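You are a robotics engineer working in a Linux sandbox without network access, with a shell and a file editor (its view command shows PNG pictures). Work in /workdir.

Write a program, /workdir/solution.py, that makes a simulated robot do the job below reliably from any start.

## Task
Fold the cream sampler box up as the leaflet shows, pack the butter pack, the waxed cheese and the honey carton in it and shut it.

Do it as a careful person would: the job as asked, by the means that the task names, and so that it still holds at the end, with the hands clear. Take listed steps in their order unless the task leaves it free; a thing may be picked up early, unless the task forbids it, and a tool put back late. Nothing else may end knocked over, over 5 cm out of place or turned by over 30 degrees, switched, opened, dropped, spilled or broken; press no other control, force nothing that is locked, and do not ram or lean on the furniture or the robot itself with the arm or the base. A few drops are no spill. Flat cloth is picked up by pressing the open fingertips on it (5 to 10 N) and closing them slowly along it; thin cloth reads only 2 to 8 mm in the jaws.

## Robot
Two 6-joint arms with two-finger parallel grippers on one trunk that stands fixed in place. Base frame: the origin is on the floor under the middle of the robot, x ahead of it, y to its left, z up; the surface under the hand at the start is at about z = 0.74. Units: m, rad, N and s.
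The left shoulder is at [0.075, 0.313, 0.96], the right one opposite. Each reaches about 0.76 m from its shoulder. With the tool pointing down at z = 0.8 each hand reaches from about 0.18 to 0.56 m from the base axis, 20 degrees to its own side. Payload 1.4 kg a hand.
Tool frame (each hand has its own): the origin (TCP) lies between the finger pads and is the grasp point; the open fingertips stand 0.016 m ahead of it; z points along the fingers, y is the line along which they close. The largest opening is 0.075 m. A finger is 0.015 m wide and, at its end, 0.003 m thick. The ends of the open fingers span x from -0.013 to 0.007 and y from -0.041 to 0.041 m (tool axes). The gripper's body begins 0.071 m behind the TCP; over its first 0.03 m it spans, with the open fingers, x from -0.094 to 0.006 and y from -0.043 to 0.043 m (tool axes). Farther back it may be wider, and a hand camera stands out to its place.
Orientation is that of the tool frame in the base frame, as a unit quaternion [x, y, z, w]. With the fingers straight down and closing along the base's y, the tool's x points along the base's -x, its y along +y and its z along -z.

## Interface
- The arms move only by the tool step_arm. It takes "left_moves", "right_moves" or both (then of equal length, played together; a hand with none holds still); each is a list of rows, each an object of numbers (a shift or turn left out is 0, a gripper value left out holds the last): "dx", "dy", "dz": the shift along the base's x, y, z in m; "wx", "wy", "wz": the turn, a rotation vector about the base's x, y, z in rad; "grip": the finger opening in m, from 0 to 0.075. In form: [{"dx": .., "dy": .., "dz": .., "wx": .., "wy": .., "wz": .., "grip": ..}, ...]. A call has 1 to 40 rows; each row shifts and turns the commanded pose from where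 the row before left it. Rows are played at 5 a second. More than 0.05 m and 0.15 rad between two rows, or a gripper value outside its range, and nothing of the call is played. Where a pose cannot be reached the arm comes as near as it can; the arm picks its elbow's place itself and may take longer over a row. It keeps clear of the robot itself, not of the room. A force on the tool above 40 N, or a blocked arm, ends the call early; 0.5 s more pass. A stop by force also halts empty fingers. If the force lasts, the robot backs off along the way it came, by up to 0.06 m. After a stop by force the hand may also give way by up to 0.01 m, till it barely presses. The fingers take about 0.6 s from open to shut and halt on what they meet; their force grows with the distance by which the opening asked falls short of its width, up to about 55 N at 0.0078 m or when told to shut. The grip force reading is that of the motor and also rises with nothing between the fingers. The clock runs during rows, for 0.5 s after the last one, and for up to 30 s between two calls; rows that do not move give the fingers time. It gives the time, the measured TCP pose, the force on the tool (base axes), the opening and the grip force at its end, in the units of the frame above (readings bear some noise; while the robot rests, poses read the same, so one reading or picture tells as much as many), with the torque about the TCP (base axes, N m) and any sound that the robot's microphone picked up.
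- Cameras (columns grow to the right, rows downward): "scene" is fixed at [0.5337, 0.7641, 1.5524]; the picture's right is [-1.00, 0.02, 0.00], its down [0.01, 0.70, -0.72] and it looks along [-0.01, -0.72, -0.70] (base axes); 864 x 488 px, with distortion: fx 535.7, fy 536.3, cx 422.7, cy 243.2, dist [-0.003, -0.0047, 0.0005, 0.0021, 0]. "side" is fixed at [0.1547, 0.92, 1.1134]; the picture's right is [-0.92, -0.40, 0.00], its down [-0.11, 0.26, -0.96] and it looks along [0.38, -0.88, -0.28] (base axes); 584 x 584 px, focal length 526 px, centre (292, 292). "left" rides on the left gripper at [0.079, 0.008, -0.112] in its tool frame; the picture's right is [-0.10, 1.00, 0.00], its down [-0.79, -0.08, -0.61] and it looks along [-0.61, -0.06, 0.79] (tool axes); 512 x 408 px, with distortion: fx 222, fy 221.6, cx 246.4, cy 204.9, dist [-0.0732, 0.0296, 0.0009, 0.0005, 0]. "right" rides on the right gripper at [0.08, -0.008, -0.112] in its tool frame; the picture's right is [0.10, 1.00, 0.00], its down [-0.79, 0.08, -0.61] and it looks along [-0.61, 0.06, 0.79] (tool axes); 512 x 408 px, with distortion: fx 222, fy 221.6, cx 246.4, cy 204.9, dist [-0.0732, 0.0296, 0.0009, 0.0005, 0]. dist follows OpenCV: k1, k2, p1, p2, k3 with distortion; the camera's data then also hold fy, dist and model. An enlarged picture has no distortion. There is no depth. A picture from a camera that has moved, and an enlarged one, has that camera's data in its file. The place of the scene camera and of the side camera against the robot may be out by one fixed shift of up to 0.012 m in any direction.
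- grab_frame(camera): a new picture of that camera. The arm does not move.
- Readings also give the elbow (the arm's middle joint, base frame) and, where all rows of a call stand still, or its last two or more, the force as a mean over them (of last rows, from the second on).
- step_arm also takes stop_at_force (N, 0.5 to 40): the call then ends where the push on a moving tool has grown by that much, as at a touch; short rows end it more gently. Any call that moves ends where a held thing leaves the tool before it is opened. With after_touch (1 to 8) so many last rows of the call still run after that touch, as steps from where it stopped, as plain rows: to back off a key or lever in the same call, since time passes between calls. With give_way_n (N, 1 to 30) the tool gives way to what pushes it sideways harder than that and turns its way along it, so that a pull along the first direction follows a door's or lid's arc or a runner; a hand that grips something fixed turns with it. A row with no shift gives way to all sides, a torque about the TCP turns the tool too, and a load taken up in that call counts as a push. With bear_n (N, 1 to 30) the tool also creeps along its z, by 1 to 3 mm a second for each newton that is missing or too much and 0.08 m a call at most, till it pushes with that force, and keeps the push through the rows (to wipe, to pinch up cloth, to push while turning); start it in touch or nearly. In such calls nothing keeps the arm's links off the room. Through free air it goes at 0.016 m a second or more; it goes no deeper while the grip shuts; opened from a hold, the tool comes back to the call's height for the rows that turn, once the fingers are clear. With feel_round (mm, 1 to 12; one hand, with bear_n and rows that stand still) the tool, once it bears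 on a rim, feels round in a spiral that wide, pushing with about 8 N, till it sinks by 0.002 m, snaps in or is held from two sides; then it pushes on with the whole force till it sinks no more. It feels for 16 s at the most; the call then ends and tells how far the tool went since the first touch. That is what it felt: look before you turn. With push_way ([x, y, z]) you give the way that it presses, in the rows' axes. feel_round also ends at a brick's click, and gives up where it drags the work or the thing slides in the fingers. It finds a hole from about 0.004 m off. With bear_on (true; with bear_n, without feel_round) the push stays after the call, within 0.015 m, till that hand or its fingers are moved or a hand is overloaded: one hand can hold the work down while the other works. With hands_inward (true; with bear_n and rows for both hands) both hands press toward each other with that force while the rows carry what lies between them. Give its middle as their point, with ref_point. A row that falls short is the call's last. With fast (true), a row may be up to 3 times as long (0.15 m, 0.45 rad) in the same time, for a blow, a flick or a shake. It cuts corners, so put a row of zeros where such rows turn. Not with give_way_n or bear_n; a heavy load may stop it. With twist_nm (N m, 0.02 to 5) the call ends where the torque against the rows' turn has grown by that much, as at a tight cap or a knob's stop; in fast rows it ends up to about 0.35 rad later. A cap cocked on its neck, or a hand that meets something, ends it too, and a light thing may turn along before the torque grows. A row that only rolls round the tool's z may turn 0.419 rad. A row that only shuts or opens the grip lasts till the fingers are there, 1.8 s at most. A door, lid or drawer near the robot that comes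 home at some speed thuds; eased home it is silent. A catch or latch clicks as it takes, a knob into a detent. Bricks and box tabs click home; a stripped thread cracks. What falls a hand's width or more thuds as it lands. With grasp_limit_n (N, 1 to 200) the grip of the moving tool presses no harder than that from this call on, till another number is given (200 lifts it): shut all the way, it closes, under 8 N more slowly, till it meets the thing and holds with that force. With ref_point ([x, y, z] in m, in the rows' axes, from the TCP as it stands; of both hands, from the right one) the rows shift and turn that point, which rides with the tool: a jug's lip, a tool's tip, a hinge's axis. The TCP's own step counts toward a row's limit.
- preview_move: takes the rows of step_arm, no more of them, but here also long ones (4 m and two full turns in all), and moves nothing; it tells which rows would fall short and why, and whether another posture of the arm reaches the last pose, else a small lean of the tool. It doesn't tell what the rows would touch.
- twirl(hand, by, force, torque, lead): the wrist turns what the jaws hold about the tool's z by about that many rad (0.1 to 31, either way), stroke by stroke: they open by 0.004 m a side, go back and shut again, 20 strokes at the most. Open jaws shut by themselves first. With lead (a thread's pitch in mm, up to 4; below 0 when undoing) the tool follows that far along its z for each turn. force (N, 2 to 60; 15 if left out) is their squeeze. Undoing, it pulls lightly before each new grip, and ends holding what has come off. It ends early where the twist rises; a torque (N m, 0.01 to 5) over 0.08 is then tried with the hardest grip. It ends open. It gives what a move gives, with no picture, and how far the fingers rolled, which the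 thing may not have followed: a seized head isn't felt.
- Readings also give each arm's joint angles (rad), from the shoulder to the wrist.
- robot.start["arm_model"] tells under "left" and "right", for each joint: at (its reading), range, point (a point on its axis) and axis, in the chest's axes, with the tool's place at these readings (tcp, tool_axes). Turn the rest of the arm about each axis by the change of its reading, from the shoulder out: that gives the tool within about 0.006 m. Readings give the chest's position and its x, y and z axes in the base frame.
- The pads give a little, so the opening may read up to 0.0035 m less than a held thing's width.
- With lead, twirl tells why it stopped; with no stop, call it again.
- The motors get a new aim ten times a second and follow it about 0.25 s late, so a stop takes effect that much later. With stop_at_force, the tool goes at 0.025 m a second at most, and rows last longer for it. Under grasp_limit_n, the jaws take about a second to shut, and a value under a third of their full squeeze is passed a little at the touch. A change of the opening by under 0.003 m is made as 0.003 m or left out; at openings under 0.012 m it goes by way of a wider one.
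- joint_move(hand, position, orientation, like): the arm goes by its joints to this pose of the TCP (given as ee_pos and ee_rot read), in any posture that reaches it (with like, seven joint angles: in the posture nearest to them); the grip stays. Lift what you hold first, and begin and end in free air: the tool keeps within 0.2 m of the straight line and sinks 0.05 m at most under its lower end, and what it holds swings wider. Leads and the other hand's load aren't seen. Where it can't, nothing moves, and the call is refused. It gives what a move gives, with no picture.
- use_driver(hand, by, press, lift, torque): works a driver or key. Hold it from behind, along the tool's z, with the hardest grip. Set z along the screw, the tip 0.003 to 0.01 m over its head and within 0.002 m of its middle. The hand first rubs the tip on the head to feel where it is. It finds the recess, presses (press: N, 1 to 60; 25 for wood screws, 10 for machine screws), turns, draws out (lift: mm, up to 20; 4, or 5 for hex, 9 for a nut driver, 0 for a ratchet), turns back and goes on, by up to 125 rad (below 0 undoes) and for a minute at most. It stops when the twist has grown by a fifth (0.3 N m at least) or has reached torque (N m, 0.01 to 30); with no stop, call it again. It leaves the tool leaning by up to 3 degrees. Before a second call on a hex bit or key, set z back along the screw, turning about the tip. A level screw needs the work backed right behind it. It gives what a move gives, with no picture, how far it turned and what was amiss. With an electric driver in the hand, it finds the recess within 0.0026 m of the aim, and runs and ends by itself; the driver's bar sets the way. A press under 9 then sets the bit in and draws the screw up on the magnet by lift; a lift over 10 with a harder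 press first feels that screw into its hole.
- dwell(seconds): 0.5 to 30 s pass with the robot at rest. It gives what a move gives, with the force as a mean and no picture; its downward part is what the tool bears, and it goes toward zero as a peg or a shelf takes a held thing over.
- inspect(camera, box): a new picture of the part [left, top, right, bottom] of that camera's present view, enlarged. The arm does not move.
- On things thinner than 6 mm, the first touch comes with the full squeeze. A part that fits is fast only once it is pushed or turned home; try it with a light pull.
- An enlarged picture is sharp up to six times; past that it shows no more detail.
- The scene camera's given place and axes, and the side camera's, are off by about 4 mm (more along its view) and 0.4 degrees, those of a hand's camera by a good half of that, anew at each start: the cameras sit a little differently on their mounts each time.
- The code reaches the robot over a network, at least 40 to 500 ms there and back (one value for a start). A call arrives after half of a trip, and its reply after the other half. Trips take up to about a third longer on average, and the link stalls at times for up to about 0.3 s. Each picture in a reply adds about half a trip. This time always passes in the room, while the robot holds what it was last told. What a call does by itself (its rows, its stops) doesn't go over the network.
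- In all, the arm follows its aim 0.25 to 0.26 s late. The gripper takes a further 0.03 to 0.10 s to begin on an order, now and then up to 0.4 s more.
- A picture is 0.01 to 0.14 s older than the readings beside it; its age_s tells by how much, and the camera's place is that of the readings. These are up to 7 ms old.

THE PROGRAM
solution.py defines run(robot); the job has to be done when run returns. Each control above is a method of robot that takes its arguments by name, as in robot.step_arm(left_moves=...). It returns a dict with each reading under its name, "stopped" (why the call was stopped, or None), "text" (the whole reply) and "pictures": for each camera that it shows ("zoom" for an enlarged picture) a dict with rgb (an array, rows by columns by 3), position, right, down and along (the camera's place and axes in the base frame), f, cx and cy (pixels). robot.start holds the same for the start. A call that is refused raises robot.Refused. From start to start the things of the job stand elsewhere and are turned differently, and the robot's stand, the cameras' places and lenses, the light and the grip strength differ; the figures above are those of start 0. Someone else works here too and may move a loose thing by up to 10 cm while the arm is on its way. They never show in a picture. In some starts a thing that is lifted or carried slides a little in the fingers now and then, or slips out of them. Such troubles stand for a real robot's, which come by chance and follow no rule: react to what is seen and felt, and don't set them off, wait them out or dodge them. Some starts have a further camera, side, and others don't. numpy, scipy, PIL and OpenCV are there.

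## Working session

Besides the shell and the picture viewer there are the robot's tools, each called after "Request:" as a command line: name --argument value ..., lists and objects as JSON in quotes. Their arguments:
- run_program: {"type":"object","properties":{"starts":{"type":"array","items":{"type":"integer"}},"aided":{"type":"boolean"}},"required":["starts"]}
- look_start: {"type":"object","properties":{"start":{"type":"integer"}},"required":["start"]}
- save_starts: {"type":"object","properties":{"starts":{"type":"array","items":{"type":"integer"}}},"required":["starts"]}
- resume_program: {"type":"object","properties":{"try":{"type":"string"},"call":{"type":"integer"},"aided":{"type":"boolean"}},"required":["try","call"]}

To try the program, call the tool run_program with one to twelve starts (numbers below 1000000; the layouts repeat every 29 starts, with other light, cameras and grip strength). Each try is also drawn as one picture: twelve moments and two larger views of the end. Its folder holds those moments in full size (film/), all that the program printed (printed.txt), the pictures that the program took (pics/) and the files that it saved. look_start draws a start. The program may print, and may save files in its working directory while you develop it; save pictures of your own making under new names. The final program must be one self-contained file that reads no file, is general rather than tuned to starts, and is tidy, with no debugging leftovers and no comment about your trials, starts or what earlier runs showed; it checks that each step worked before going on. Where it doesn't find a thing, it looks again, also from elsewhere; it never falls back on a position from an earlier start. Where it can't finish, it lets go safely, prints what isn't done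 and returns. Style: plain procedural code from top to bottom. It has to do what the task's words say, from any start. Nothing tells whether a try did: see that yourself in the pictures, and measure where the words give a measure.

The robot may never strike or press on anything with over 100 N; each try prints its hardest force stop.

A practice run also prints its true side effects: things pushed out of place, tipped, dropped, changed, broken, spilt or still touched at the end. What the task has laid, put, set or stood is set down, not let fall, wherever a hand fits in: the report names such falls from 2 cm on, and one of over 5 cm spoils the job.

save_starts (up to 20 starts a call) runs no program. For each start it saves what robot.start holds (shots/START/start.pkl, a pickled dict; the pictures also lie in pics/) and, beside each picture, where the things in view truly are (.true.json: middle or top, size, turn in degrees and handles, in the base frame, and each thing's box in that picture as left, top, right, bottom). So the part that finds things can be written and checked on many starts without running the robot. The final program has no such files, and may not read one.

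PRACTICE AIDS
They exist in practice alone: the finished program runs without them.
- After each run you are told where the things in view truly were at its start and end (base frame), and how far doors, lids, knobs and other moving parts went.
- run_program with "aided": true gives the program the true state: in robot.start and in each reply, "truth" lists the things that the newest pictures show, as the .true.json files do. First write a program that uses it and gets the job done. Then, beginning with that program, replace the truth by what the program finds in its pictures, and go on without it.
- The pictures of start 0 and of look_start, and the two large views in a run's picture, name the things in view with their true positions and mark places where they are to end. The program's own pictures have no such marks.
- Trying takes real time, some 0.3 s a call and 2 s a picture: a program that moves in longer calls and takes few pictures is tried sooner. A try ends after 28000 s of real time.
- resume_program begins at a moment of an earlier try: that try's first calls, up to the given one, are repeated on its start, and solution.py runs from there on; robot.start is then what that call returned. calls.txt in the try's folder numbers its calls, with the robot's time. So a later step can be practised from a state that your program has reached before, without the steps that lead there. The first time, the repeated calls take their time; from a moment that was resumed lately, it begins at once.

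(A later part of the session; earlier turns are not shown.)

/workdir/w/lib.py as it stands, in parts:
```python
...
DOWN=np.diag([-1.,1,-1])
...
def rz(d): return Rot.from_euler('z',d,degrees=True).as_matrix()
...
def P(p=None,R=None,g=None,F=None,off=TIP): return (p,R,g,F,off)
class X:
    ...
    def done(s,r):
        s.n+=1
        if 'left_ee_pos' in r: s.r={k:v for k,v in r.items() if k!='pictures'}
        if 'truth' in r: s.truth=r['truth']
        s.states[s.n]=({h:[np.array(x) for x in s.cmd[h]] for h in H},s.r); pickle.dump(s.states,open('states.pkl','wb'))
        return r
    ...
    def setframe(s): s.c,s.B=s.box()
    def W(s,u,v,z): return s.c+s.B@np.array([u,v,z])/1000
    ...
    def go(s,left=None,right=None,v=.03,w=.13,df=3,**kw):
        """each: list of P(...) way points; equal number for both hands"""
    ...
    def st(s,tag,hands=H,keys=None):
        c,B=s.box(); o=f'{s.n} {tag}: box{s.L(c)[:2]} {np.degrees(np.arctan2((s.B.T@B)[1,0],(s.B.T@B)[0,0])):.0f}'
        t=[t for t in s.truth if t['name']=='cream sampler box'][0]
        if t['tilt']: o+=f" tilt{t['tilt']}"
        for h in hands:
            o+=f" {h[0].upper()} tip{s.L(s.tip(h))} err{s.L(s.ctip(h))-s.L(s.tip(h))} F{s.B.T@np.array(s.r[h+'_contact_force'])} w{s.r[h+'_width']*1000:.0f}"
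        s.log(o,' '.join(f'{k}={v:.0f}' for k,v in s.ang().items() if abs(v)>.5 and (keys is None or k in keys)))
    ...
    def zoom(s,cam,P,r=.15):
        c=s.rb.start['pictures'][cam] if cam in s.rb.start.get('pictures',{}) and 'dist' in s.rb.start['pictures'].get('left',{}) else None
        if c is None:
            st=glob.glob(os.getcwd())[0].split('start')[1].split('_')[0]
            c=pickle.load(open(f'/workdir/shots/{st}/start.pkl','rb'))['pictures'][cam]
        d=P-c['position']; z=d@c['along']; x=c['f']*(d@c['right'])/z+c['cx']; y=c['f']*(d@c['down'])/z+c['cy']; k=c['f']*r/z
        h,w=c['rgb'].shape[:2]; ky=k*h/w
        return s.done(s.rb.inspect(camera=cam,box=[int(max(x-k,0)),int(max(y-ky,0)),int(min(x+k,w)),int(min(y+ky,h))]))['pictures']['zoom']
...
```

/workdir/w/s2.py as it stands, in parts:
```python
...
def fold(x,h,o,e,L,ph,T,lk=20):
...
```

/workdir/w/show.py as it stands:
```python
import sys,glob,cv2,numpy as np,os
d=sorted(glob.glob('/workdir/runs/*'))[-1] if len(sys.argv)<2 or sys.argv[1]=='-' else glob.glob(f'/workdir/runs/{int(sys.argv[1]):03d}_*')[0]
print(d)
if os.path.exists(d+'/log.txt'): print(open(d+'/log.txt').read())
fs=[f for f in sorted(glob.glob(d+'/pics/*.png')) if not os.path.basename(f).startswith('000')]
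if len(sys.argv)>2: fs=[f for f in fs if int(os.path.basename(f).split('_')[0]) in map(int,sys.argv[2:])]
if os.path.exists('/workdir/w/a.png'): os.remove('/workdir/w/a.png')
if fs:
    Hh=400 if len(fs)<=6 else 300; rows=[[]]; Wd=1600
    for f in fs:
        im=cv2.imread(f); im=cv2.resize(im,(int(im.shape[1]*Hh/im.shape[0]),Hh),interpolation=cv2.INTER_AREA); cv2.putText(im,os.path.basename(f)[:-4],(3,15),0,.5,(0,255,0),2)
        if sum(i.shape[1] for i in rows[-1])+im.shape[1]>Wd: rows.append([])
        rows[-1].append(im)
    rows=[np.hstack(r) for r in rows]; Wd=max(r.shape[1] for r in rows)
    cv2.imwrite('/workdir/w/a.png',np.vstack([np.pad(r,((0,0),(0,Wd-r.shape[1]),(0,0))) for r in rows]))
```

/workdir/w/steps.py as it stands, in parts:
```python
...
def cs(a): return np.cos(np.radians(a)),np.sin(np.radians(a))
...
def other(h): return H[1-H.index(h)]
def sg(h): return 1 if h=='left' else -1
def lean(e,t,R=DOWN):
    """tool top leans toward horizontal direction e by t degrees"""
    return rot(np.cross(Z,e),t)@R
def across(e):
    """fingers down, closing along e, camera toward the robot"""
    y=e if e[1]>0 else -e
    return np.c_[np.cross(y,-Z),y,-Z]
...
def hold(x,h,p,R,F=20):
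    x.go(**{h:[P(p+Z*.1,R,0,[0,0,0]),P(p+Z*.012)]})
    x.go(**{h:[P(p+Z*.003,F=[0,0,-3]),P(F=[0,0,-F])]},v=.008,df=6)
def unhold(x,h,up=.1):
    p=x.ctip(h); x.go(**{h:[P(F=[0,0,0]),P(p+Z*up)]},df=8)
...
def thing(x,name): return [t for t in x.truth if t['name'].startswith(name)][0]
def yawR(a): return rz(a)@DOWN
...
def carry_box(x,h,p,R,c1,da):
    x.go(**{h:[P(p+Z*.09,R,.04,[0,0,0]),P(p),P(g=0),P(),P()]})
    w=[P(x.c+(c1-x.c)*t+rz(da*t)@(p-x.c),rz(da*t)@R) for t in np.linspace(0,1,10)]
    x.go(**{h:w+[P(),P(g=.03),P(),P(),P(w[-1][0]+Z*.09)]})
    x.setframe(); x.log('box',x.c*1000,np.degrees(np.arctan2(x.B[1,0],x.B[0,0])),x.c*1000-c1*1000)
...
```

```bash
cd /workdir; python w/show.py
```

```text
/workdir/runs/048_start0
106 lifted: box[-0.  2.] 0 tilt6 bw=-1
108 down: box[-5.  -1.1] 0 L tip[257.3  -0.6  33. ] err[-0.7  0.6  0.5] F[ 0.5 -1.3 -3.3] w0 R tip[-65.2  -0.7  35.3] err[ 2.2  0.7 -0.3] F[0.3 0.8 6.8] w9 fl=2 lid=8
109 top: box[-5.  -1.1] 0 tilt1 L tip[149.8   0.6 171.6] err[-1.7 -0.6  3.3] F[ 0.8 -1.4 -1.3] w0 R tip[-65.3  -0.6  35.3] err[ 2.3  0.6 -0.3] F[-1.9 -0.2  5.5] w9 fl=4 lid=68
111 rest: box[-5.   0.9] 0 fl=1 lid=30
112 free: box[0. 0.] 0 fl=1 lid=30
116 held: box[3.  0.1] 0 tilt16 L tip[268.2  -1.2   4.4] err[0.3 1.2 2.6] F[ 1.5  0.3 -0.7] w0 R tip[165.3  -0.3   1.5] err[4.7 0.3 1.5] F[ 1.6 -2.2 19.4] w0 fl=28 lid=17 bw=-2
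117 65: box[3.  0.1] 0 tilt16 L tip[249.6  -0.1  28.8] err[3.7 0.1 1.7] F[ 5.4  3.1 -2. ] w0 fl=66 lid=17 bw=-2
118 125: box[3.  0.1] 0 tilt16 L tip[221.   -0.2  24.8] err[0.9 0.2 3. ] F[4.6 2.2 3.3] w0 fl=132 lid=17 bw=-2
119 175: box[3.  0.1] 0 tilt16 L tip[214.1  -0.2   8.8] err[-5.5  0.2 -4.1] F[ 4.   3.1 10.9] w0 fl=172 lid=17 bw=-2
120 flat: box[3.  0.1] 0 tilt16 L tip[214.5  -0.2   7.1] err[-5.9  0.2 -2.3] F[ 2.8  0.1 16.9] w0 fl=172 lid=17 bw=-2
121 rest: box[3.  0.1] 0 tilt16 lid=17 bw=-2 fl=100
122 free: box[-2. -0.] 0 fl=100 lid=22 bw=-1
box [292.  -3. 740.] 1.0 [ 2. -3.  0.]
130 held: box[ 2.9 -4.1] 1 tilt15 L tip[190.5 127.3   7.2] err[-0.5 -1.  -0.2] F[0.9 0.3 0.3] w0 R tip[175.4 -37.7  -0.1] err[2.6 2.7 3.1] F[ 3.   1.1 18.5] w0 Lw=22 lid=17 Rw=2 fl=100 bw=-2
131 65: box[ 2.9 -4.1] 1 tilt15 L tip[190.  108.   30.2] err[-0.   2.8  0.8] F[-1.5  3.7 -2. ] w0 Lw=58 lid=17 Rw=2 fl=100 bw=-2
132 125: box[ 2.9 -4.1] 1 tilt15 L tip[190.   95.3  14.7] err[  0.  -16.3  13.5] F[ 3.3  7.2 -1. ] w0 Lw=65 lid=17 Rw=2 fl=100 bw=-2
133 175: box[ 2.9 -4.1] 1 tilt15 L tip[190.3  92.8   5.3] err[ -0.3 -27.4  -0.5] F[-2.4  9.1  9.6] w0 Lw=66 lid=17 Rw=2 fl=100 bw=-2
134 flat: box[ 2.9 -4.1] 1 tilt15 L tip[190.2  93.6   2.1] err[ -0.2 -28.2   2.7] F[-2.1  9.7 18.7] w0 Lw=66 lid=17 Rw=2 fl=100 bw=-2
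135 rest: box[ 2.9 -4.1] 1 tilt15 lid=17 Rw=2 fl=100 Lw=36 bw=-2
136 free: box[ 0.9 -7. ] 2 tilt1 Lw=36 fl=94 lid=22 Rw=1 bw=-2
141 held: box[4.3 4.8] -1 tilt16 L tip[175.6  35.7   1.7] err[ 2.4 -0.7  1.3] F[ 5.1 -2.4 17.1] w0 R tip[ 188.9 -130.1   -0. ] err[1.1 3.8 7. ] F[ 1.9 -0.6 -2.3] w0 Rw=15 lid=18 Lw=36 fl=94 bw=-2
142 65: box[4.3 4.8] -1 tilt16 R tip[ 188.7 -105.6   30.7] err[ 1.3 -5.3  0.3] F[-4.3 -3.1 -1.7] w0 Rw=69 lid=18 Lw=36 fl=94 bw=-2
143 125: box[4.3 4.8] -1 tilt16 R tip[186.1 -76.2  25.8] err[ 3.9 -2.7  2.4] F[ 2.3 -3.4  1.7] w0 Rw=123 lid=18 Lw=36 fl=94 bw=-2
144 175: box[4.3 4.8] -1 tilt16 R tip[187.3 -67.2   4.4] err[2.7 1.8 0.4] F[-1.1 -0.5  4.8] w0 Rw=172 lid=18 Lw=36 fl=94 bw=-2
145 flat: box[4.3 4.8] -1 tilt16 R tip[186.9 -67.6   2. ] err[3.1 2.2 2.8] F[-1.1 -2.1 13.9] w0 Rw=172 lid=18 Lw=36 fl=94 bw=-2
146 rest: box[4.3 4.8] -1 tilt16 lid=18 Lw=36 fl=94 bw=-2 Rw=99
147 free: box[0.3 6. ] -1 tilt1 Rw=99 fl=92 Lw=36 lid=22 bw=-2
148 end: box[0. 0.] -0 tilt1 Rw=99 fl=92 Lw=36 Lbe=72 lid=22 bw=-2 Rbe=63 Ls=89 Rs=89 wt=89 Lfe=90
```

View /workdir/w/a.png

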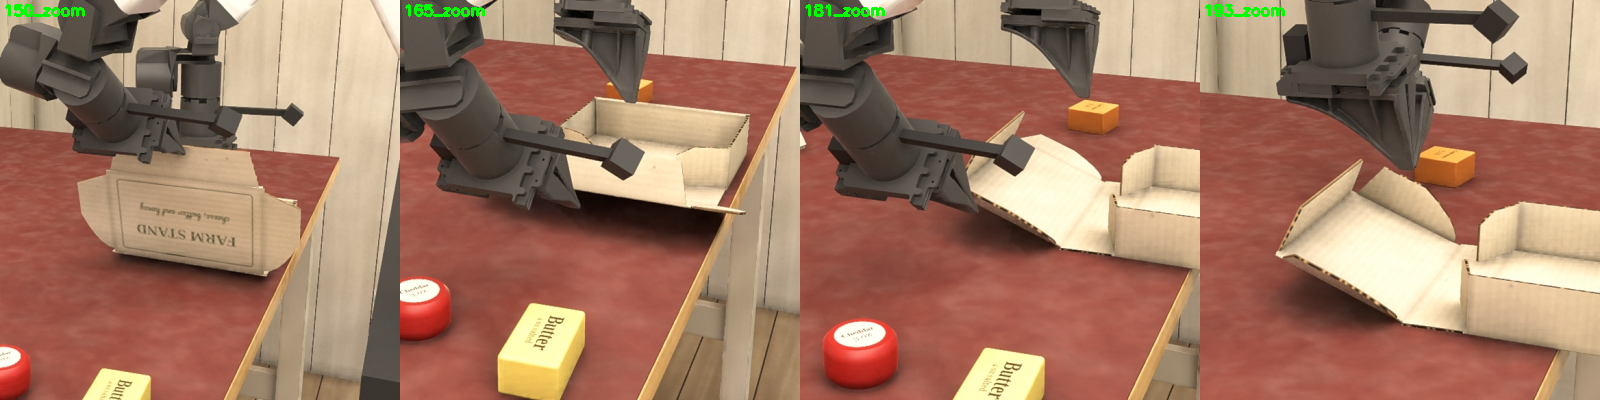

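```bash
cd /workdir
cat >> w/s2.py <<'E'
def over(x,h,o,e,L,key=None,T=7,wait=2,**kw):
    def at(d,z): return o+e*d/1000+Z*z/1000
    x.go(**{h:[P(at(26,20),F=T*(.8*Z-.3*e)),P(at(16,30),F=T*(.55*Z-.7*e))]},v=.008); x.st('up',[h],key)
    x.go(**{h:[P(at(0,33),F=T*(.15*Z-e)),P(at(-20,28),F=-T*e),P()]},v=.008); x.st('across',[h],key)
    x.go(**{h:[P(at(-28,16),F=T*(-.7*Z-.6*e)),P(at(-30,5),F=-12*Z-2*e)]+[P()]*(wait*5)},v=.008); x.st('flat',[h],key)
    x.go(**{h:[P(at(-26,18),F=[0,0,0]),P(at(-10,32)),P(at(15,38)),P(at(50,65))]},df=6); x.st('rest',[],key)
def pliers(x,h):
    s=sg(h); k=other(h); R=across(x.B@[0,1,0]); key=['Lbe','Rbe','Ls','Rs']
    hold(x,k,x.W(-15,-s*55,0),lean(x.B@[0,-s,0],20,R),F=15)
    x.go(**{h:[P(x.W(100,s*87,110),R,.052,[0,0,0]),P(x.W(100,s*87,22))]})
    x.go(**{h:[P(x.W(60,s*87,22),F=x.B@[-2,0,0]),P(x.W(28,s*87,22)),P()]},v=.012); x.st('pushed',[h],key)
    x.go(**{h:[P(x.W(22,s*99,22),g=0,F=[0,0,0])]+[P()]*8},v=.004); x.st('shut',[h],key)
    x.go(**{h:[P(x.W(28,s*87,22),g=.052),P(x.W(70,s*87,22)),P(x.W(70,s*87,120))]},v=.015); x.st('rest',[h],key)
    unhold(x,k); x.setframe()
E
cat > solution.py <<'E'
import sys; sys.path.insert(0,'/workdir/w')
from s2 import *
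def run(robot):
    x=X(robot,(48,148)); x.setframe()
    h='left'; s=1; fold(x,h,x.W(190,s*97.3,0),x.B@[0,s,0],.042,x.W(172,-s*35,0),6.5,15)
    x.go(left=P(x.W(100,150,130),DOWN),right=P(x.W(100,-150,130),DOWN))
    for h in H: pliers(x,h)
    x.st('end',[]); x.zoom('side',x.W(60,0,30),.2)
    x.go(left=P(np.array([.3,.35,.95]),DOWN))
    carry_box(x,'right',x.W(-25,-101.5,26),x.B@DOWN@np.eye(3),np.array([.37,-.04,.74]),88)
    x.st('end',[]); x.zoom('side',x.W(60,0,30),.2)
E
python - <<'E'
import sys; sys.path.insert(0,'/workdir/w')
from lib import *
print(rz(90)@DOWN)
E
```

```text
[[-0. -1.  0.]
 [-1.  0.  0.]
 [ 0.  0. -1.]]
```

Request:
resume_program --try "048_start0" --call 148 --aided true

```text
start 0: the program ran to its end; ended at 388 s after 30 calls; force stops 0; side effects: none; picture: runs/049_start0/film.png
truly, at the start (base frame, m): cream sampler box middle [0.39, 0.058, 0.741], turned -91.0 degrees; butter pack middle [0.53, 0.231, 0.756], turned 123.0 degrees; cream sampler box inside top [0.392, 0.058, 0.743], turned -91.0 degrees; waxed cheese middle [0.478, 0.353, 0.756], turned -108.0 degrees; honey carton middle [0.494, -0.32, 0.756], turned 81.0 degrees; cream sampler box right front ear middle [0.295, -0.067, 0.741], turned to -0.0 degrees (shut 90.0, open 0.0); cream sampler box right side middle [0.387, -0.069, 0.741], turned to 0.0 degrees (shut 90.0, open 0.0); cream sampler box front wall middle [0.298, 0.06, 0.741], turned to -0.0 degrees (shut 90.0, open 0.0); cream sampler box wall top middle [0.269, 0.061, 0.741], turned to -0.0 degrees (shut 90.0, open 0.0); cream sampler box right back ear middle [0.479, -0.07, 0.741], turned to 0.0 degrees (shut 90.0, open 0.0); cream sampler box inner wall middle [0.241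, 0.061, 0.741], turned to -0.0 degrees (shut 90.0, open 0.0); cream sampler box back wall middle [0.482, 0.056, 0.741], turned to -0.0 degrees (shut 90.0, open 0.0); cream sampler box right lid wing middle [0.57, -0.061, 0.741], turned to 0.0 degrees (shut 90.0, open 0.0); cream sampler box left front ear middle [0.3, 0.187, 0.741], turned to -0.0 degrees (shut 90.0, open 0.0); cream sampler box left side middle [0.393, 0.185, 0.741], turned to 0.0 degrees (shut 90.0, open 0.0); cream sampler box lid middle [0.569, 0.055, 0.741], turned to -0.0 degrees (shut 90.0, open 0.0)
truly, at the end (base frame, m): cream sampler box middle [0.369, -0.049, 0.742], turned -3.0 degrees; butter pack middle [0.356, 0.387, 0.756], turned 95.0 degrees; cream sampler box inside top [0.369, -0.048, 0.743], turned -3.0 degrees; waxed cheese middle [0.475, 0.369, 0.756], turned -124.0 degrees; honey carton middle [0.494, -0.32, 0.756], turned 81.0 degrees; cream sampler box right side middle [0.471, -0.054, 0.767], turned to 89.3 degrees (shut 90.0, open 0.0); cream sampler box right front ear middle [0.439, -0.116, 0.767], turned to 89.6 degrees (shut 90.0, open 0.0); cream sampler box wall top middle [0.366, -0.113, 0.793], turned to 88.5 degrees (shut 90.0, open 0.0); cream sampler box right back ear middle [0.446, 0.008, 0.768], turned to 95.8 degrees (shut 90.0, open 0.0); cream sampler box inner wall middle [0.367, -0.109, 0.768], turned to 90.7 degrees (shut 90.0, open 0.0); cream sampler box front wall middle [0.366, -0.116, 0.767], turned to 89.4 degrees (shut 90.0, open 0.0); cream sampler box back wall middle [0.374, 0.043, 0.742], turned to -0.4 degrees (shut 90.0, open 0.0); cream sampler box left front ear middle [0.294, -0.109, 0.767], turned to 89.6 degrees (shut 90.0, open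 0.0); cream sampler box right lid wing middle [0.471, 0.116, 0.784], turned to 99.3 degrees (shut 90.0, open 0.0); cream sampler box left back ear middle [0.299, 0.015, 0.767], turned to 95.5 degrees (shut 90.0, open 0.0); cream sampler box left side middle [0.268, -0.045, 0.767], turned to 90.3 degrees (shut 90.0, open 0.0)
truly, parts that move: cream sampler box right front ear turns from 90 (shut) to 0 (open) degrees: -0 at the start, -0 to 89.6 on the way, 89.6 at the end; cream sampler box right side turns from 90 (shut) to 0 (open) degrees: 0 at the start, 0 to 89.3 on the way, 89.3 at the end; cream sampler box front wall turns from 90 (shut) to 0 (open) degrees: -0 at the start, -0 to 90.5 on the way, 89.4 at the end; cream sampler box wall top turns from 90 (shut) to 0 (open) degrees: -0 at the start, -0 to 90.4 on the way, 88.5 at the end; cream sampler box right back ear turns from 90 (shut) to 0 (open) degrees: 0 at the start, 0 to 172.1 on the way, 95.8 at the end; cream sampler box inner wall turns from 90 (shut) to 0 (open) degrees: -0 at the start, -0 to 90.7 on the way, 90.7 at the end; cream sampler box back wall turns from 90 (shut) to 0 (open) degrees: -0 at the start, -1.9 to -0 on the way, -0.4 at the end; cream sampler box right lid wing turns from 90 (shut) to 0 (open) degrees: 0 at the start, 0 to 172 on the way, 99.3 at the end
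```

```bash
cd /workdir; python w/show.py
```

```text
/workdir/runs/049_start0
152 held: box[ 5.  -0.2] -0 tilt16 L tip[191.1 126.1  10.5] err[-1.1  0.2 -3.5] F[1.1 0.2 0. ] w0 R tip[168.2 -34.5   0.2] err[ 3.8 -0.5  2.8] F[ 3.9  2.  18.3] w0 Lw=36 lid=18 Rw=99 fl=92 bw=-2
153 up: box[ 5.  -0.2] -0 tilt16 L tip[189.6 104.4  37.1] err[ 0.4  8.9 -7.1] F[ 2.1  2.9 -3. ] w0 Lw=72 lid=18 Rw=99 fl=92 bw=-2
154 across: box[ 5.  -0.2] -0 tilt16 L tip[187.3  64.   38.9] err[  2.7  13.3 -10.9] F[-2.2  2.8  1.1] w0 Lw=135 lid=18 Rw=99 fl=92 bw=-2
155 flat: box[ 5.  -0.2] -0 tilt16 L tip[187.1  63.   10.2] err[ 2.9  4.3 -5.2] F[-0.1  0.7 14.6] w0 Lw=172 lid=18 Rw=99 fl=92 bw=-2
156 rest: box[ 5.  -0.2] -0 tilt16 lid=18 Rw=99 Lw=98 fl=92 bw=-2
157 free: box[ 2.9 -2.1] -0 tilt1 Lw=98 Rw=99 fl=91 lid=22 bw=-2
163 pushed: box[0. 0.] -0 L tip[17.2 89.5 20.7] err[10.8 -2.5  1.3] F[ 2.5 -0.5 -0.9] w52 Lbe=156 Ls=89 Rs=89 Rbe=63
164 shut: box[ 4.  -0.1] -3 tilt2 L tip[24.9 86.7 22.1] err[-2.9 12.3 -0.1] F[ 0.6 -3.3  0.6] w9 Lbe=172 Ls=91 Rs=89 Rbe=63
165 rest: box[ 3.  -0.1] -2 tilt1 L tip[ 66.   84.8 117.2] err[4.  2.2 2.8] F[ 3.3 -2.1 -0.7] w52 Rs=89 Rbe=63 Lbe=96 Ls=91
170 pushed: box[0. 1.] -1 R tip[ 14.3 -91.6  20.5] err[13.7  4.6  1.5] F[ 2.1  1.2 -1.6] w52 Rs=89 Rbe=149 Ls=90 Lbe=96
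171 shut: box[0. 1.] 0 R tip[ 16.8 -94.8  20.8] err[ 5.2 -4.2  1.2] F[1.1 2.9 0.4] w10 Rs=89 Rbe=172 Ls=90 Lbe=96
172 rest: box[0. 1.] 0 R tip[ 67.1 -86.5 117.3] err[ 2.9 -0.5  2.7] F[-4.4 -2.5 -2.1] w52 Ls=90 Lbe=96 Rbe=96 Rs=89
173 end: box[0. 0.] 0 Ls=90 Lfe=90 wt=88 Rbe=96 Lbe=96 iw=91 fw=89 Rs=89 Rw=99 lid=24
box [369. -49. 740.] 87.0 [-1. -9.  0.]
177 end: box[0. 0.] 0 Rs=89 wt=88 Rbe=96 iw=91 fw=89 Lfe=90 Rw=99 Lbe=96 Ls=90 lid=24
```

View /workdir/w/a.png

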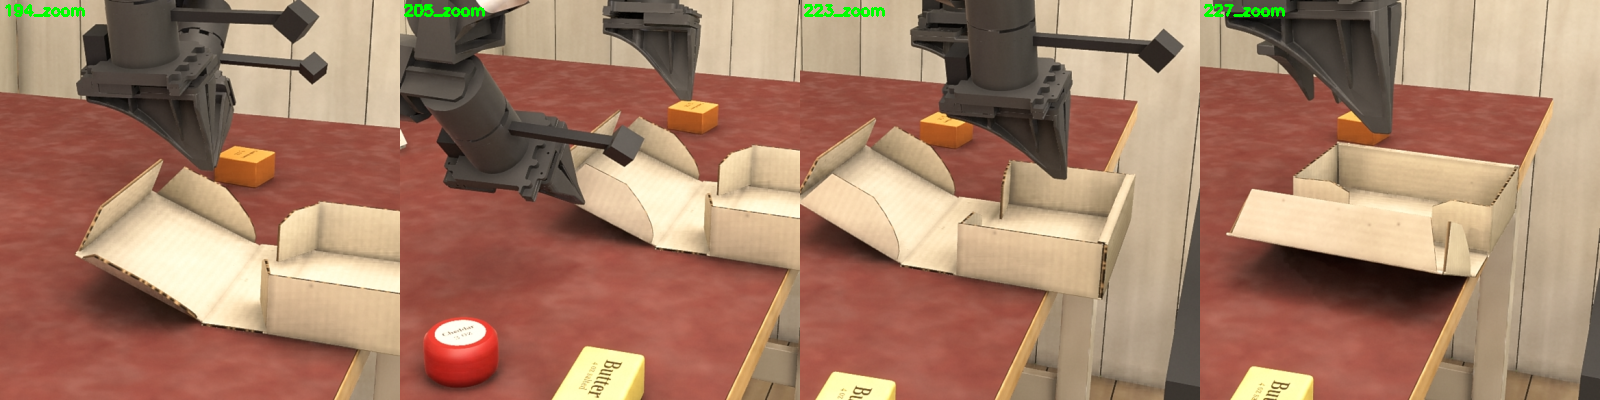

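```bash
cd /workdir
tail -2 runs/049*/calls.txt
cat >> w/s2.py <<'E'
def pack(x,h,name,v,along,slide=0):
    t=thing(x,name); p=np.r_[t['centre'][:2],.74+.012]; yb=np.degrees(np.arctan2(x.B[1,0],x.B[0,0]))
    b=yb+(90 if along else 0); b=(b+90)%180-90
    if abs(b)>60: b=-sg(h)*abs(b) if abs(abs(b)-90)<1e-6 else (b if b*sg(h)<0 else b-180*np.sign(b))
    a=t['yaw'] if name[0]!='w' else 0; per=180 if name[0]=='b' else 90
    a=(a-b+per/2)%per-per/2+b if name[0]=='b' else (a+45)%90-45
    q=x.W(3,v,15.5); x.log(name,a,b)
    x.go(**{h:[P(p+Z*.12,yawR(a),.075,[0,0,0]),P(p)]})
    x.go(**{h:P(g=0)},grasp_limit_n=5); x.go(**{h:[P(),P()]}); x.st('grip',[h],[])
    f=x.r[h+'_contact_force'][2]
    x.go(**{h:[P(p+Z*.13),P(q+Z*.125,yawR(b)),P(q+Z*.05),P()]}); x.log('  w',x.r[h+'_contact_force'][2]-f,x.L(np.array(thing(x,name)['centre'])),x.L(x.tip(h)))
    w=x.r[h+'_width']; q2=q+x.B@[0,slide/1000,0]
    x.go(**{h:[P(q+Z*.01),P(q),P(q2),P()]},v=.008)
    x.go(**{h:[P(g=min(w+.014,.075)),P(),P(),P(q2+Z*.12)]},grasp_limit_n=200); t=thing(x,name); x.log('  at',x.L(np.array(t['centre'])),t['yaw'])
def lidpt(x,b,l,r,n=0):
    c,s=cs(b); c2,s2=cs(b+l); return x.W(66.5+51.3*c+r*c2+n*s2,0,1.5+51.3*s+r*s2-n*c2)
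def close(x):
    e=x.B@[1,0,0]; R=across(e); p=x.W(-63,0,35); key=['fl','lid','bw','Lw','Rw','Lbe','Rbe']
    x.go(right=[P(p+Z*.1,R,.03,[0,0,0]),P(p),P(g=0),P(),P(F=-5*Z)],left=[P(x.W(280,0,120),lean(e,55,R),0,[0,0,0]),P(x.W(270,0,20))])
    x.go(left=P(x.W(218,0,20)))
    def at(b,l,T=1.5): c,s=cs(b+l); return P(lidpt(x,b,l,100,3),lean(e,np.interp(b+l,[60,150],[55,15]),R),F=T*(Z*c-e*s)-e*1.5*min(b/60,1))
    for A in (((5,28),(20,28),(35,28)),((50,28),(65,30),(80,32)),((88,36),(90,45))):
        x.go(left=[at(*a) for a in A]); x.st(str(A[-1]),['left'],key)
    x.zoom('side',x.W(0,0,60),.2)
    x.go(right=[P(g=.03,F=[0,0,0]),P(),P(),P(p+Z*.03-e*.005),P(x.W(-90,0,60),lean(-e,30,R),0),P(x.W(-71,0,35))])
    for A in (((90,55),(88,65)),((86,75),(86,80)),((88,88),(90,92))):
        x.go(left=[at(*a) for a in A]+[P()],v=.01); x.st(str(A[-1]),['left'],key); x.zoom('side',x.W(0,0,50),.15)
    x.go(left=[P(F=-8*Z-3*e),P(),P()]); x.st('press',['left'],key)
    x.go(left=[P(F=[0,0,0]),P(x.W(0,0,200))],right=[P(),P(x.W(-150,0,150))],v=.015); x.st('free',[],key); x.zoom('side',x.W(0,0,50),.15)
    x.done(x.rb.dwell(seconds=10)); x.st('later',[],key)
E
cat > solution.py <<'E'
import sys; sys.path.insert(0,'/workdir/w')
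from s2 import *
def run(robot):
    x=X(robot,(49,178)); x.setframe(); x.truth=pickle.load(open(glob.glob('/workdir/runs/049*/states.pkl')[0],'rb'))[178][1]['truth']
    x.go(right=P(np.array([.35,-.3,.9]),DOWN))
    pack(x,'left','butter',0,False); pack(x,'left','waxed',60,True,-8)
    x.go(left=P(np.array([.35,.3,.9])))
    pack(x,'right','honey',-59,True,8)
    close(x)
E
python - <<'E'
import pickle,glob
s=pickle.load(open(glob.glob('/workdir/runs/049*/states.pkl')[0],'rb')); print(max(s)); print([t['name'] for t in s[max(s)][1]['truth']])
print([t for t in pickle.load(open('/workdir/shots/0/start.pkl','rb')).get('truth',[])][:2])
import json; print([t for t in json.load(open(glob.glob('/workdir/shots/0/pics/*scene.true.json')[0])) if 'butter' in str(t)][:2])
E
```

```text
177 387.8 s step_arm
178 387.9 s inspect
178
['cream sampler box', 'butter pack', 'cream sampler box inside', 'waxed cheese', 'honey carton', 'cream sampler box right side', 'cream sampler box wall top', 'cream sampler box right back ear', 'cream sampler box inner wall', 'cream sampler box front wall', 'cream sampler box back wall', 'cream sampler box left front ear', 'cream sampler box right lid wing', 'cream sampler box left back ear', 'cream sampler box left side', 'cream sampler box lid']
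[]
[]
```

Request:
resume_program --try "049_start0" --call 178 --aided true

```text
start 0: the program crashed; ended at 438 s after 18 calls; force stops 0; side effects: sampler honey was dropped, not set down; honey carton was let fall 6 cm into its place; picture: runs/050_start0/film.png
truly, at the start (base frame, m): cream sampler box middle [0.39, 0.058, 0.741], turned -91.0 degrees; butter pack middle [0.53, 0.231, 0.756], turned 123.0 degrees; cream sampler box inside top [0.392, 0.058, 0.743], turned -91.0 degrees; waxed cheese middle [0.478, 0.353, 0.756], turned -108.0 degrees; honey carton middle [0.494, -0.32, 0.756], turned 81.0 degrees; cream sampler box right front ear middle [0.295, -0.067, 0.741], turned to -0.0 degrees (shut 90.0, open 0.0); cream sampler box right side middle [0.387, -0.069, 0.741], turned to 0.0 degrees (shut 90.0, open 0.0); cream sampler box front wall middle [0.298, 0.06, 0.741], turned to -0.0 degrees (shut 90.0, open 0.0); cream sampler box wall top middle [0.269, 0.061, 0.741], turned to -0.0 degrees (shut 90.0, open 0.0); cream sampler box right back ear middle [0.479, -0.07, 0.741], turned to 0.0 degrees (shut 90.0, open 0.0); cream sampler box inner wall middle [0.241, 0.061, 0.741], turned to -0.0 degrees (shut 90.0, open 0.0); cream sampler box back wall middle [0.482, 0.056, 0.741], turned to -0.0 degrees (shut 90.0, open 0.0); cream sampler box right lid wing middle [0.57, -0.061, 0.741], turned to 0.0 degrees (shut 90.0, open 0.0); cream sampler box left front ear middle [0.3, 0.187, 0.741], turned to -0.0 degrees (shut 90.0, open 0.0); cream sampler box left side middle [0.393, 0.185, 0.741], turned to 0.0 degrees (shut 90.0, open 0.0); cream sampler box lid middle [0.569, 0.055, 0.741], turned to -0.0 degrees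 (shut 90.0, open 0.0)
truly, at the end (base frame, m): cream sampler box middle [0.369, -0.049, 0.741], turned -3.0 degrees; butter pack middle [0.378, -0.03, 0.759], turned 84.0 degrees; cream sampler box inside top [0.369, -0.048, 0.743], turned -3.0 degrees; waxed cheese middle [0.322, -0.03, 0.759], turned -127.0 degrees; honey carton middle [0.498, -0.322, 0.756], turned 72.0 degrees; cream sampler box lid flap middle [0.38, 0.172, 0.81], turned to 91.2 degrees (shut 90.0, open 0.0); cream sampler box left lid wing middle [0.283, 0.124, 0.785], turned to 97.5 degrees (shut 90.0, open 0.0); cream sampler box lid middle [0.377, 0.125, 0.766], turned to 23.8 degrees (shut 90.0, open 0.0); cream sampler box right front ear middle [0.439, -0.116, 0.767], turned to 89.6 degrees (shut 90.0, open 0.0); cream sampler box wall top middle [0.366, -0.113, 0.793], turned to 88.5 degrees (shut 90.0, open 0.0); cream sampler box right lid wing middle [0.471, 0.115, 0.785], turned to 99.3 degrees (shut 90.0, open 0.0); cream sampler box front wall middle [0.366, -0.116, 0.767], turned to 89.4 degrees (shut 90.0, open 0.0); cream sampler box inner wall middle [0.367, -0.109, 0.768], turned to 90.7 degrees (shut 90.0, open 0.0); cream sampler box right side middle [0.471, -0.054, 0.767], turned to 89.2 degrees (shut 90.0, open 0.0); cream sampler box back wall middle [0.374, 0.043, 0.741], turned to 0.0 degrees (shut 90.0, open 0.0); cream sampler box left back ear middle [0.299, 0.015, 0.767], turned to 94.5 degrees (shut 90.0, open 0.0)
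truly, parts that move: cream sampler box right front ear turns from 90 (shut) to 0 (open) degrees: -0 at the start, -0 to 89.6 on the way, 89.6 at the end; cream sampler box right side turns from 90 (shut) to 0 (open) degrees: 0 at the start, 0 to 89.3 on the way, 89.2 at the end; cream sampler box front wall turns from 90 (shut) to 0 (open) degrees: -0 at the start, -0 to 89.4 on the way, 89.4 at the end; cream sampler box wall top turns from 90 (shut) to 0 (open) degrees: -0 at the start, -0 to 88.9 on the way, 88.5 at the end; cream sampler box right back ear turns from 90 (shut) to 0 (open) degrees: 0 at the start, 0 to 172.1 on the way, 95.8 at the end; cream sampler box inner wall turns from 90 (shut) to 0 (open) degrees: -0 at the start, -0 to 90.7 on the way, 90.7 at the end; cream sampler box back wall turns from 90 (shut) to 0 (open) degrees: -0 at the start, -1.9 to -0 on the way, 0 at the end; cream sampler box right lid wing turns from 90 (shut) to 0 (open) degrees: 0 at the start, 0 to 99.4 on the way, 99.3 at the end
Traceback (most recent call last):
  File "solution.py", line 8, in run
    pack(x,'right','honey',-59,True,8)
    ~~~~^^^^^^^^^^^^^^^^^^^^^^^^^^^^^^
  File "/workdir/w/s2.py", line 93, in pack
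    x.go(**{h:[P(p+Z*.13),P(q+Z*.125,yawR(b)),P(q+Z*.05),P()]}); x.log('  w',x.r[h+'_contact_force'][2]-f,x.L(np.array(thing(x,name)['centre'])),x.L(x.tip(h)))
    ~~~~^^^^^^^^^^^^^^^^^^^^^^^^^^^^^^^^^^^^^^^^^^^^^^^^^^^^^^^
  File "/workdir/w/lib.py", line 103, in go
    if r['stopped'] or any('reach' in k for k in r): raise RuntimeError('stopped')
                                                     ^^^^^^^^^^^^^^^^^^^^^^^^^^^^^
RuntimeError: stopped
```

```bash
cd /workdir; python w/show.py
```

```text
/workdir/runs/050_start0
butter -85.0 -93.0
182 grip: box[0. 0.] 0 L tip[434.6  35.8  12.1] err[ 0.1 -0.  -0.1] F[-0.2  0.2  1.5] w47 
  w -2.9 [19.4 -7.  63. ] [ 2.6  0.2 62.1]
  at [19.4 -8.  19. ] 84.0
waxed 0 -3.0
188 grip: box[0. 0.] 0 L tip[423.9 -82.4  13.4] err[-0.9 -1.6 -1.4] F[ 1.1  0.9 -0.3] w55 
  w 0.7 [15.3 52.9 67. ] [ 0.7 60.5 66.9]
  at [16.5 47.9 19. ] -127.0
honey -9.0 -3.0
195 grip: box[0. 0.] 0 R tip[-263.8 -139.6   13.4] err[-0.3  0.6 -1.4] F[0.4 0.  0. ] w54 
  STOP stopped in row 7 (right hand): the held thing left the tool; the commanded pose is now the measured one
  TEXT ['stopped in row 7 (right hand): the held thing left the tool; the commanded pose is now the measured one']
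```

View /workdir/w/a.png

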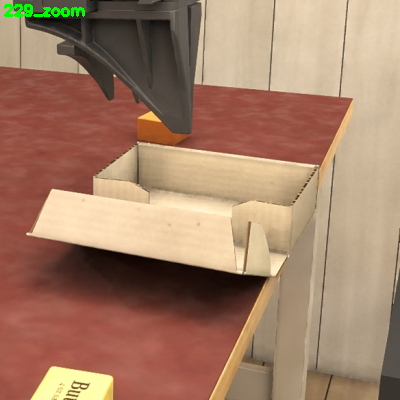

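```bash
cd /workdir
sed -i 's/def pack(x,h,name,v,along,slide=0):/def pack(x,h,name,v,along,slide=0,N=5):/; s/grasp_limit_n=5); x.go(\*\*{h:\[P(),P()\]}); x.st(.grip.,\[h\],\[\])/grasp_limit_n=N); x.go(**{h:[P(),P()]}); x.st("grip",[h],[])/' w/s2.py
cat > solution.py <<'E'
import sys; sys.path.insert(0,'/workdir/w')
from s2 import *
def run(robot):
    x=X(robot,(50,192)); x.setframe()
    pack(x,'right','honey',-66,True,8,15)
    close(x)
E
tail -8 runs/050*/calls.txt
```

```text
189 422.1 s step_arm
190 424.9 s step_arm
191 427.1 s step_arm
192 430.0 s step_arm
193 432.4 s step_arm
194 434.6 s step_arm
195 435.6 s step_arm
196 437.5 s step_arm
```

Request:
resume_program --try "050_start0" --call 192 --aided true

```text
start 0: the program crashed; ended at 455 s after 11 calls; force stops 0; side effects: sampler front is still touched; sampler inner is still touched; picture: runs/051_start0/film.png
truly, at the start (base frame, m): cream sampler box middle [0.39, 0.058, 0.741], turned -91.0 degrees; butter pack middle [0.53, 0.231, 0.756], turned 123.0 degrees; cream sampler box inside top [0.392, 0.058, 0.743], turned -91.0 degrees; waxed cheese middle [0.478, 0.353, 0.756], turned -108.0 degrees; honey carton middle [0.494, -0.32, 0.756], turned 81.0 degrees; cream sampler box right front ear middle [0.295, -0.067, 0.741], turned to -0.0 degrees (shut 90.0, open 0.0); cream sampler box right side middle [0.387, -0.069, 0.741], turned to 0.0 degrees (shut 90.0, open 0.0); cream sampler box front wall middle [0.298, 0.06, 0.741], turned to -0.0 degrees (shut 90.0, open 0.0); cream sampler box wall top middle [0.269, 0.061, 0.741], turned to -0.0 degrees (shut 90.0, open 0.0); cream sampler box right back ear middle [0.479, -0.07, 0.741], turned to 0.0 degrees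 (shut 90.0, open 0.0); cream sampler box inner wall middle [0.241, 0.061, 0.741], turned to -0.0 degrees (shut 90.0, open 0.0); cream sampler box back wall middle [0.482, 0.056, 0.741], turned to -0.0 degrees (shut 90.0, open 0.0); cream sampler box right lid wing middle [0.57, -0.061, 0.741], turned to 0.0 degrees (shut 90.0, open 0.0); cream sampler box left front ear middle [0.3, 0.187, 0.741], turned to -0.0 degrees (shut 90.0, open 0.0); cream sampler box left side middle [0.393, 0.185, 0.741], turned to 0.0 degrees (shut 90.0, open 0.0); cream sampler box lid middle [0.569, 0.055, 0.741], turned to -0.0 degrees (shut 90.0, open 0.0)
truly, at the end (base frame, m): cream sampler box middle [0.369, -0.051, 0.742], turned -3.0 degrees; butter pack middle [0.378, -0.032, 0.759], turned 84.0 degrees; cream sampler box inside top [0.369, -0.049, 0.743], turned -3.0 degrees; waxed cheese middle [0.321, -0.032, 0.759], turned -127.0 degrees; honey carton middle [0.434, -0.054, 0.759], turned 87.0 degrees; cream sampler box wall top middle [0.366, -0.115, 0.793], turned to 88.4 degrees (shut 90.0, open 0.0); cream sampler box inner wall middle [0.366, -0.111, 0.768], turned to 92.1 degrees (shut 90.0, open 0.0); cream sampler box front wall middle [0.366, -0.118, 0.767], turned to 89.5 degrees (shut 90.0, open 0.0); cream sampler box left side middle [0.268, -0.046, 0.767], turned to 90.2 degrees (shut 90.0, open 0.0); cream sampler box right side middle [0.471, -0.056, 0.767], turned to 89.1 degrees (shut 90.0, open 0.0); cream sampler box left back ear middle [0.299, 0.013, 0.767], turned to 94.5 degrees (shut 90.0, open 0.0); cream sampler box right back ear middle [0.446, 0.006, 0.767], turned to 95.7 degrees (shut 90.0, open 0.0); cream sampler box back wall middle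 [0.374, 0.041, 0.742], turned to -0.1 degrees (shut 90.0, open 0.0); cream sampler box lid middle [0.377, 0.117, 0.776], turned to 34.4 degrees (shut 90.0, open 0.0); cream sampler box left lid wing middle [0.282, 0.113, 0.794], turned to 97.4 degrees (shut 90.0, open 0.0); cream sampler box right lid wing middle [0.471, 0.105, 0.793], turned to 99.3 degrees (shut 90.0, open 0.0)
truly, parts that move: cream sampler box right front ear turns from 90 (shut) to 0 (open) degrees: -0 at the start, -0 to -0 on the way, -0 at the end; cream sampler box right side turns from 90 (shut) to 0 (open) degrees: 0 at the start, 0 to 89.3 on the way, 89.1 at the end; cream sampler box front wall turns from 90 (shut) to 0 (open) degrees: -0 at the start, -0 to 89.5 on the way, 89.5 at the end; cream sampler box wall top turns from 90 (shut) to 0 (open) degrees: -0 at the start, -0 to 88.5 on the way, 88.4 at the end; cream sampler box right back ear turns from 90 (shut) to 0 (open) degrees: 0 at the start, 0 to 95.8 on the way, 95.7 at the end; cream sampler box inner wall turns from 90 (shut) to 0 (open) degrees: -0 at the start, -0 to 92.1 on the way, 92.1 at the end; cream sampler box back wall turns from 90 (shut) to 0 (open) degrees: -0 at the start, -0.4 to 10.7 on the way, -0.1 at the end; cream sampler box right lid wing turns from 90 (shut) to 0 (open) degrees: 0 at the start, 0 to 99.3 on the way, 99.3 at the end
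Traceback (most recent call last):
  File "solution.py", line 6, in run
    close(x)
    ~~~~~^^^
  File "/workdir/w/s2.py", line 105, in close
    x.go(left=[at(*a) for a in A]); x.st(str(A[-1]),['left'],key)
    ~~~~^^^^^^^^^^^^^^^^^^^^^^^^^^
  File "/workdir/w/lib.py", line 103, in go
    if r['stopped'] or any('reach' in k for k in r): raise RuntimeError('stopped')
                                                     ^^^^^^^^^^^^^^^^^^^^^^^^^^^^^
RuntimeError: stopped
```

```bash
cd /workdir; python w/show.py
```

```text
/workdir/runs/051_start0
honey -9.0 -3.0
195 grip: box[0. 0.] 0 R tip[-263.9 -139.    12.8] err[-0.2 -0.  -0.8] F[ 0.4 -0.3 -0.5] w54 
  w -0.5 [ -0.6 -65.1  69. ] [  3.1 -65.   67.4]
  at [ -0.6 -65.1  19. ] 87.0
201 (35, 28): box[-2.  -0.1] 0 L tip[152.    2.4 119.5] err[ 4.6 -2.4 -0.9] F[ 1.6 -0.9 -1.5] w0 fl=91 lid=60 Lw=98 Rw=99 bw=11 Lbe=94
202 (80, 32): box[-2.  -0.1] 0 L tip[ 28.1   2.1 151.5] err[12.6 -2.1 -5.6] F[ 2.7  4.8 -0.1] w0 Lbe=94 Rbe=96 lid=34 fl=91 Lw=97
  * left hand out of reach, approached as far as the arm can row 2 (row 2: the arm would meet the other arm; short by 0.014 m and 0.052 rad)
```

View /workdir/w/a.png

```text
The path /workdir/w/a.png does not exist. Please provide a valid path.
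```

```bash
cd /workdir
cat >> w/s2.py <<'E'
def close(x):
    e=x.B@[1,0,0]; R=across(e); p=x.W(-63,0,35); key=['fl','lid','bw','Lw','Rw','Lbe','Rbe']; d=-e*.012
    x.go(right=[P(p+Z*.1,R,.03,[0,0,0]),P(p),P(g=0),P(),P(F=-5*Z)],left=[P(x.W(280,0,120),lean(e,55,R),0,[0,0,0]),P(x.W(270,0,20))])
    x.go(left=P(x.W(205,0,20)))
    def at(b,l,r,T=1.5,U=0,t=55): c,s=cs(b+l); return P(lidpt(x,b,l,r,3)+d,lean(e,t,R),F=T*(Z*c-e*s)+U*Z)
    x.go(left=[at(0,l,90) for l in (30,50,70,90,105,70)]+[at(0,50,60,0),at(0,60,40,0)]); x.st('pre',['left'],key)
    for A in (((5,70,40,1,3),(15,65,40,1,4),(30,60,40,1,3)),((50,55,40,2,2),(70,50,40,2,1),(88,45,40,2))):
        x.go(left=[at(*a) for a in A],v=.015); x.st(str(A[-1]),['left'],key)
    x.zoom('side',x.W(0,0,60),.2)
    x.go(left=[at(75,30,40,0),at(75,30,85,0),at(88,42,85,2,t=50)]); x.st('re',['left'],key)
    x.go(right=[P(g=.03,F=[0,0,0]),P(),P(),P(p+Z*.03-e*.005),P(x.W(-90,0,60),lean(-e,35,R),0),P(x.W(-71,0,35))])
    for A in (((90,55),(88,65)),((86,75),(86,80)),((88,88),(90,92))):
        x.go(left=[at(*a,85,2,t=30) for a in A]+[P()],v=.01); x.st(str(A[-1]),['left'],key); x.zoom('side',x.W(0,0,50),.15)
    x.go(left=[P(F=-8*Z-3*e),P(),P()]); x.st('press',['left'],key)
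    x.go(left=[P(F=[0,0,0]),P(x.W(0,0,200))],right=[P(),P(x.W(-150,0,150))],v=.015); x.st('free',[],key); x.zoom('side',x.W(0,0,50),.15)
    x.done(x.rb.dwell(seconds=10)); x.st('later',[],key)
E
cat > solution.py <<'E'
import sys; sys.path.insert(0,'/workdir/w')
from s2 import *
def run(robot):
    x=X(robot,(51,198)); x.setframe()
    close(x)
E
tail -8 runs/051*/calls.txt
```

```text
196 439.9 s step_arm
197 442.8 s step_arm
198 444.9 s step_arm
199 449.4 s step_arm
200 450.4 s step_arm
201 452.2 s step_arm
202 453.9 s step_arm
203 454.9 s step_arm
```

Request:
resume_program --try "051_start0" --call 198 --aided true

```text
start 0: the program crashed; ended at 470 s after 16 calls; force stops 0; side effects: none; picture: runs/052_start0/film.png
truly, at the start (base frame, m): cream sampler box middle [0.39, 0.058, 0.741], turned -91.0 degrees; butter pack middle [0.53, 0.231, 0.756], turned 123.0 degrees; cream sampler box inside top [0.392, 0.058, 0.743], turned -91.0 degrees; waxed cheese middle [0.478, 0.353, 0.756], turned -108.0 degrees; honey carton middle [0.494, -0.32, 0.756], turned 81.0 degrees; cream sampler box right front ear middle [0.295, -0.067, 0.741], turned to -0.0 degrees (shut 90.0, open 0.0); cream sampler box right side middle [0.387, -0.069, 0.741], turned to 0.0 degrees (shut 90.0, open 0.0); cream sampler box front wall middle [0.298, 0.06, 0.741], turned to -0.0 degrees (shut 90.0, open 0.0); cream sampler box wall top middle [0.269, 0.061, 0.741], turned to -0.0 degrees (shut 90.0, open 0.0); cream sampler box right back ear middle [0.479, -0.07, 0.741], turned to 0.0 degrees (shut 90.0, open 0.0); cream sampler box inner wall middle [0.241, 0.061, 0.741], turned to -0.0 degrees (shut 90.0, open 0.0); cream sampler box back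 wall middle [0.482, 0.056, 0.741], turned to -0.0 degrees (shut 90.0, open 0.0); cream sampler box right lid wing middle [0.57, -0.061, 0.741], turned to 0.0 degrees (shut 90.0, open 0.0); cream sampler box left front ear middle [0.3, 0.187, 0.741], turned to -0.0 degrees (shut 90.0, open 0.0); cream sampler box left side middle [0.393, 0.185, 0.741], turned to 0.0 degrees (shut 90.0, open 0.0); cream sampler box lid middle [0.569, 0.055, 0.741], turned to -0.0 degrees (shut 90.0, open 0.0)
truly, at the end (base frame, m): cream sampler box middle [0.355, -0.183, 0.741], turned -6.0 degrees; butter pack middle [0.364, -0.163, 0.759], turned 80.0 degrees; cream sampler box inside top [0.355, -0.181, 0.743], turned -6.0 degrees; waxed cheese middle [0.308, -0.161, 0.759], turned -130.0 degrees; honey carton middle [0.49, -0.318, 0.756], turned 78.0 degrees; cream sampler box lid flap middle [0.378, 0.033, 0.811], turned to 100.3 degrees (shut 90.0, open 0.0); cream sampler box lid middle [0.373, -0.01, 0.767], turned to 24.9 degrees (shut 90.0, open 0.0); cream sampler box left lid wing middle [0.279, -0.005, 0.786], turned to 97.4 degrees (shut 90.0, open 0.0); cream sampler box right lid wing middle [0.466, -0.026, 0.786], turned to 99.4 degrees (shut 90.0, open 0.0); cream sampler box back wall middle [0.365, -0.091, 0.741], turned to -0.0 degrees (shut 90.0, open 0.0); cream sampler box left back ear middle [0.289, -0.114, 0.767], turned to 94.5 degrees (shut 90.0, open 0.0); cream sampler box right back ear middle [0.434, -0.131, 0.767], turned to 95.5 degrees (shut 90.0, open 0.0); cream sampler box left side middle [0.254, -0.172, 0.767], turned to 90.2 degrees (shut 90.0, open 0.0); cream sampler box right side middle [0.456, -0.194, 0.767], turned to 89.2 degrees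 (shut 90.0, open 0.0); cream sampler box wall top middle [0.348, -0.246, 0.793], turned to 88.5 degrees (shut 90.0, open 0.0); cream sampler box inner wall middle [0.348, -0.242, 0.768], turned to 90.7 degrees (shut 90.0, open 0.0)
truly, parts that move: cream sampler box right front ear turns from 90 (shut) to 0 (open) degrees: -0 at the start, -0 to 89.6 on the way, 89.6 at the end; cream sampler box right side turns from 90 (shut) to 0 (open) degrees: 0 at the start, 0 to 89.2 on the way, 89.2 at the end; cream sampler box front wall turns from 90 (shut) to 0 (open) degrees: -0 at the start, -0 to 89.4 on the way, 89.4 at the end; cream sampler box wall top turns from 90 (shut) to 0 (open) degrees: -0 at the start, -0 to 88.5 on the way, 88.5 at the end; cream sampler box right back ear turns from 90 (shut) to 0 (open) degrees: 0 at the start, 0 to 95.8 on the way, 95.5 at the end; cream sampler box inner wall turns from 90 (shut) to 0 (open) degrees: -0 at the start, -0 to 90.7 on the way, 90.7 at the end; cream sampler box back wall turns from 90 (shut) to 0 (open) degrees: -0 at the start, -0 to 5.3 on the way, -0 at the end; cream sampler box right lid wing turns from 90 (shut) to 0 (open) degrees: 0 at the start, 0 to 99.4 on the way, 99.4 at the end
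Traceback (most recent call last):
  File "solution.py", line 5, in run
    close(x)
    ~~~~~^^^
  File "/workdir/w/s2.py", line 127, in close
    x.go(left=[P(F=[0,0,0]),P(x.W(0,0,200))],right=[P(),P(x.W(-150,0,150))],v=.015); x.st('free',[],key); x.zoom('side',x.W(0,0,50),.15)
    ~~~~^^^^^^^^^^^^^^^^^^^^^^^^^^^^^^^^^^^^^^^^^^^^^^^^^^^^^^^^^^^^^^^^^^^^^^^^^^^
  File "/workdir/w/lib.py", line 103, in go
    if r['stopped'] or any('reach' in k for k in r): raise RuntimeError('stopped')
                                                     ^^^^^^^^^^^^^^^^^^^^^^^^^^^^^
RuntimeError: stopped
```

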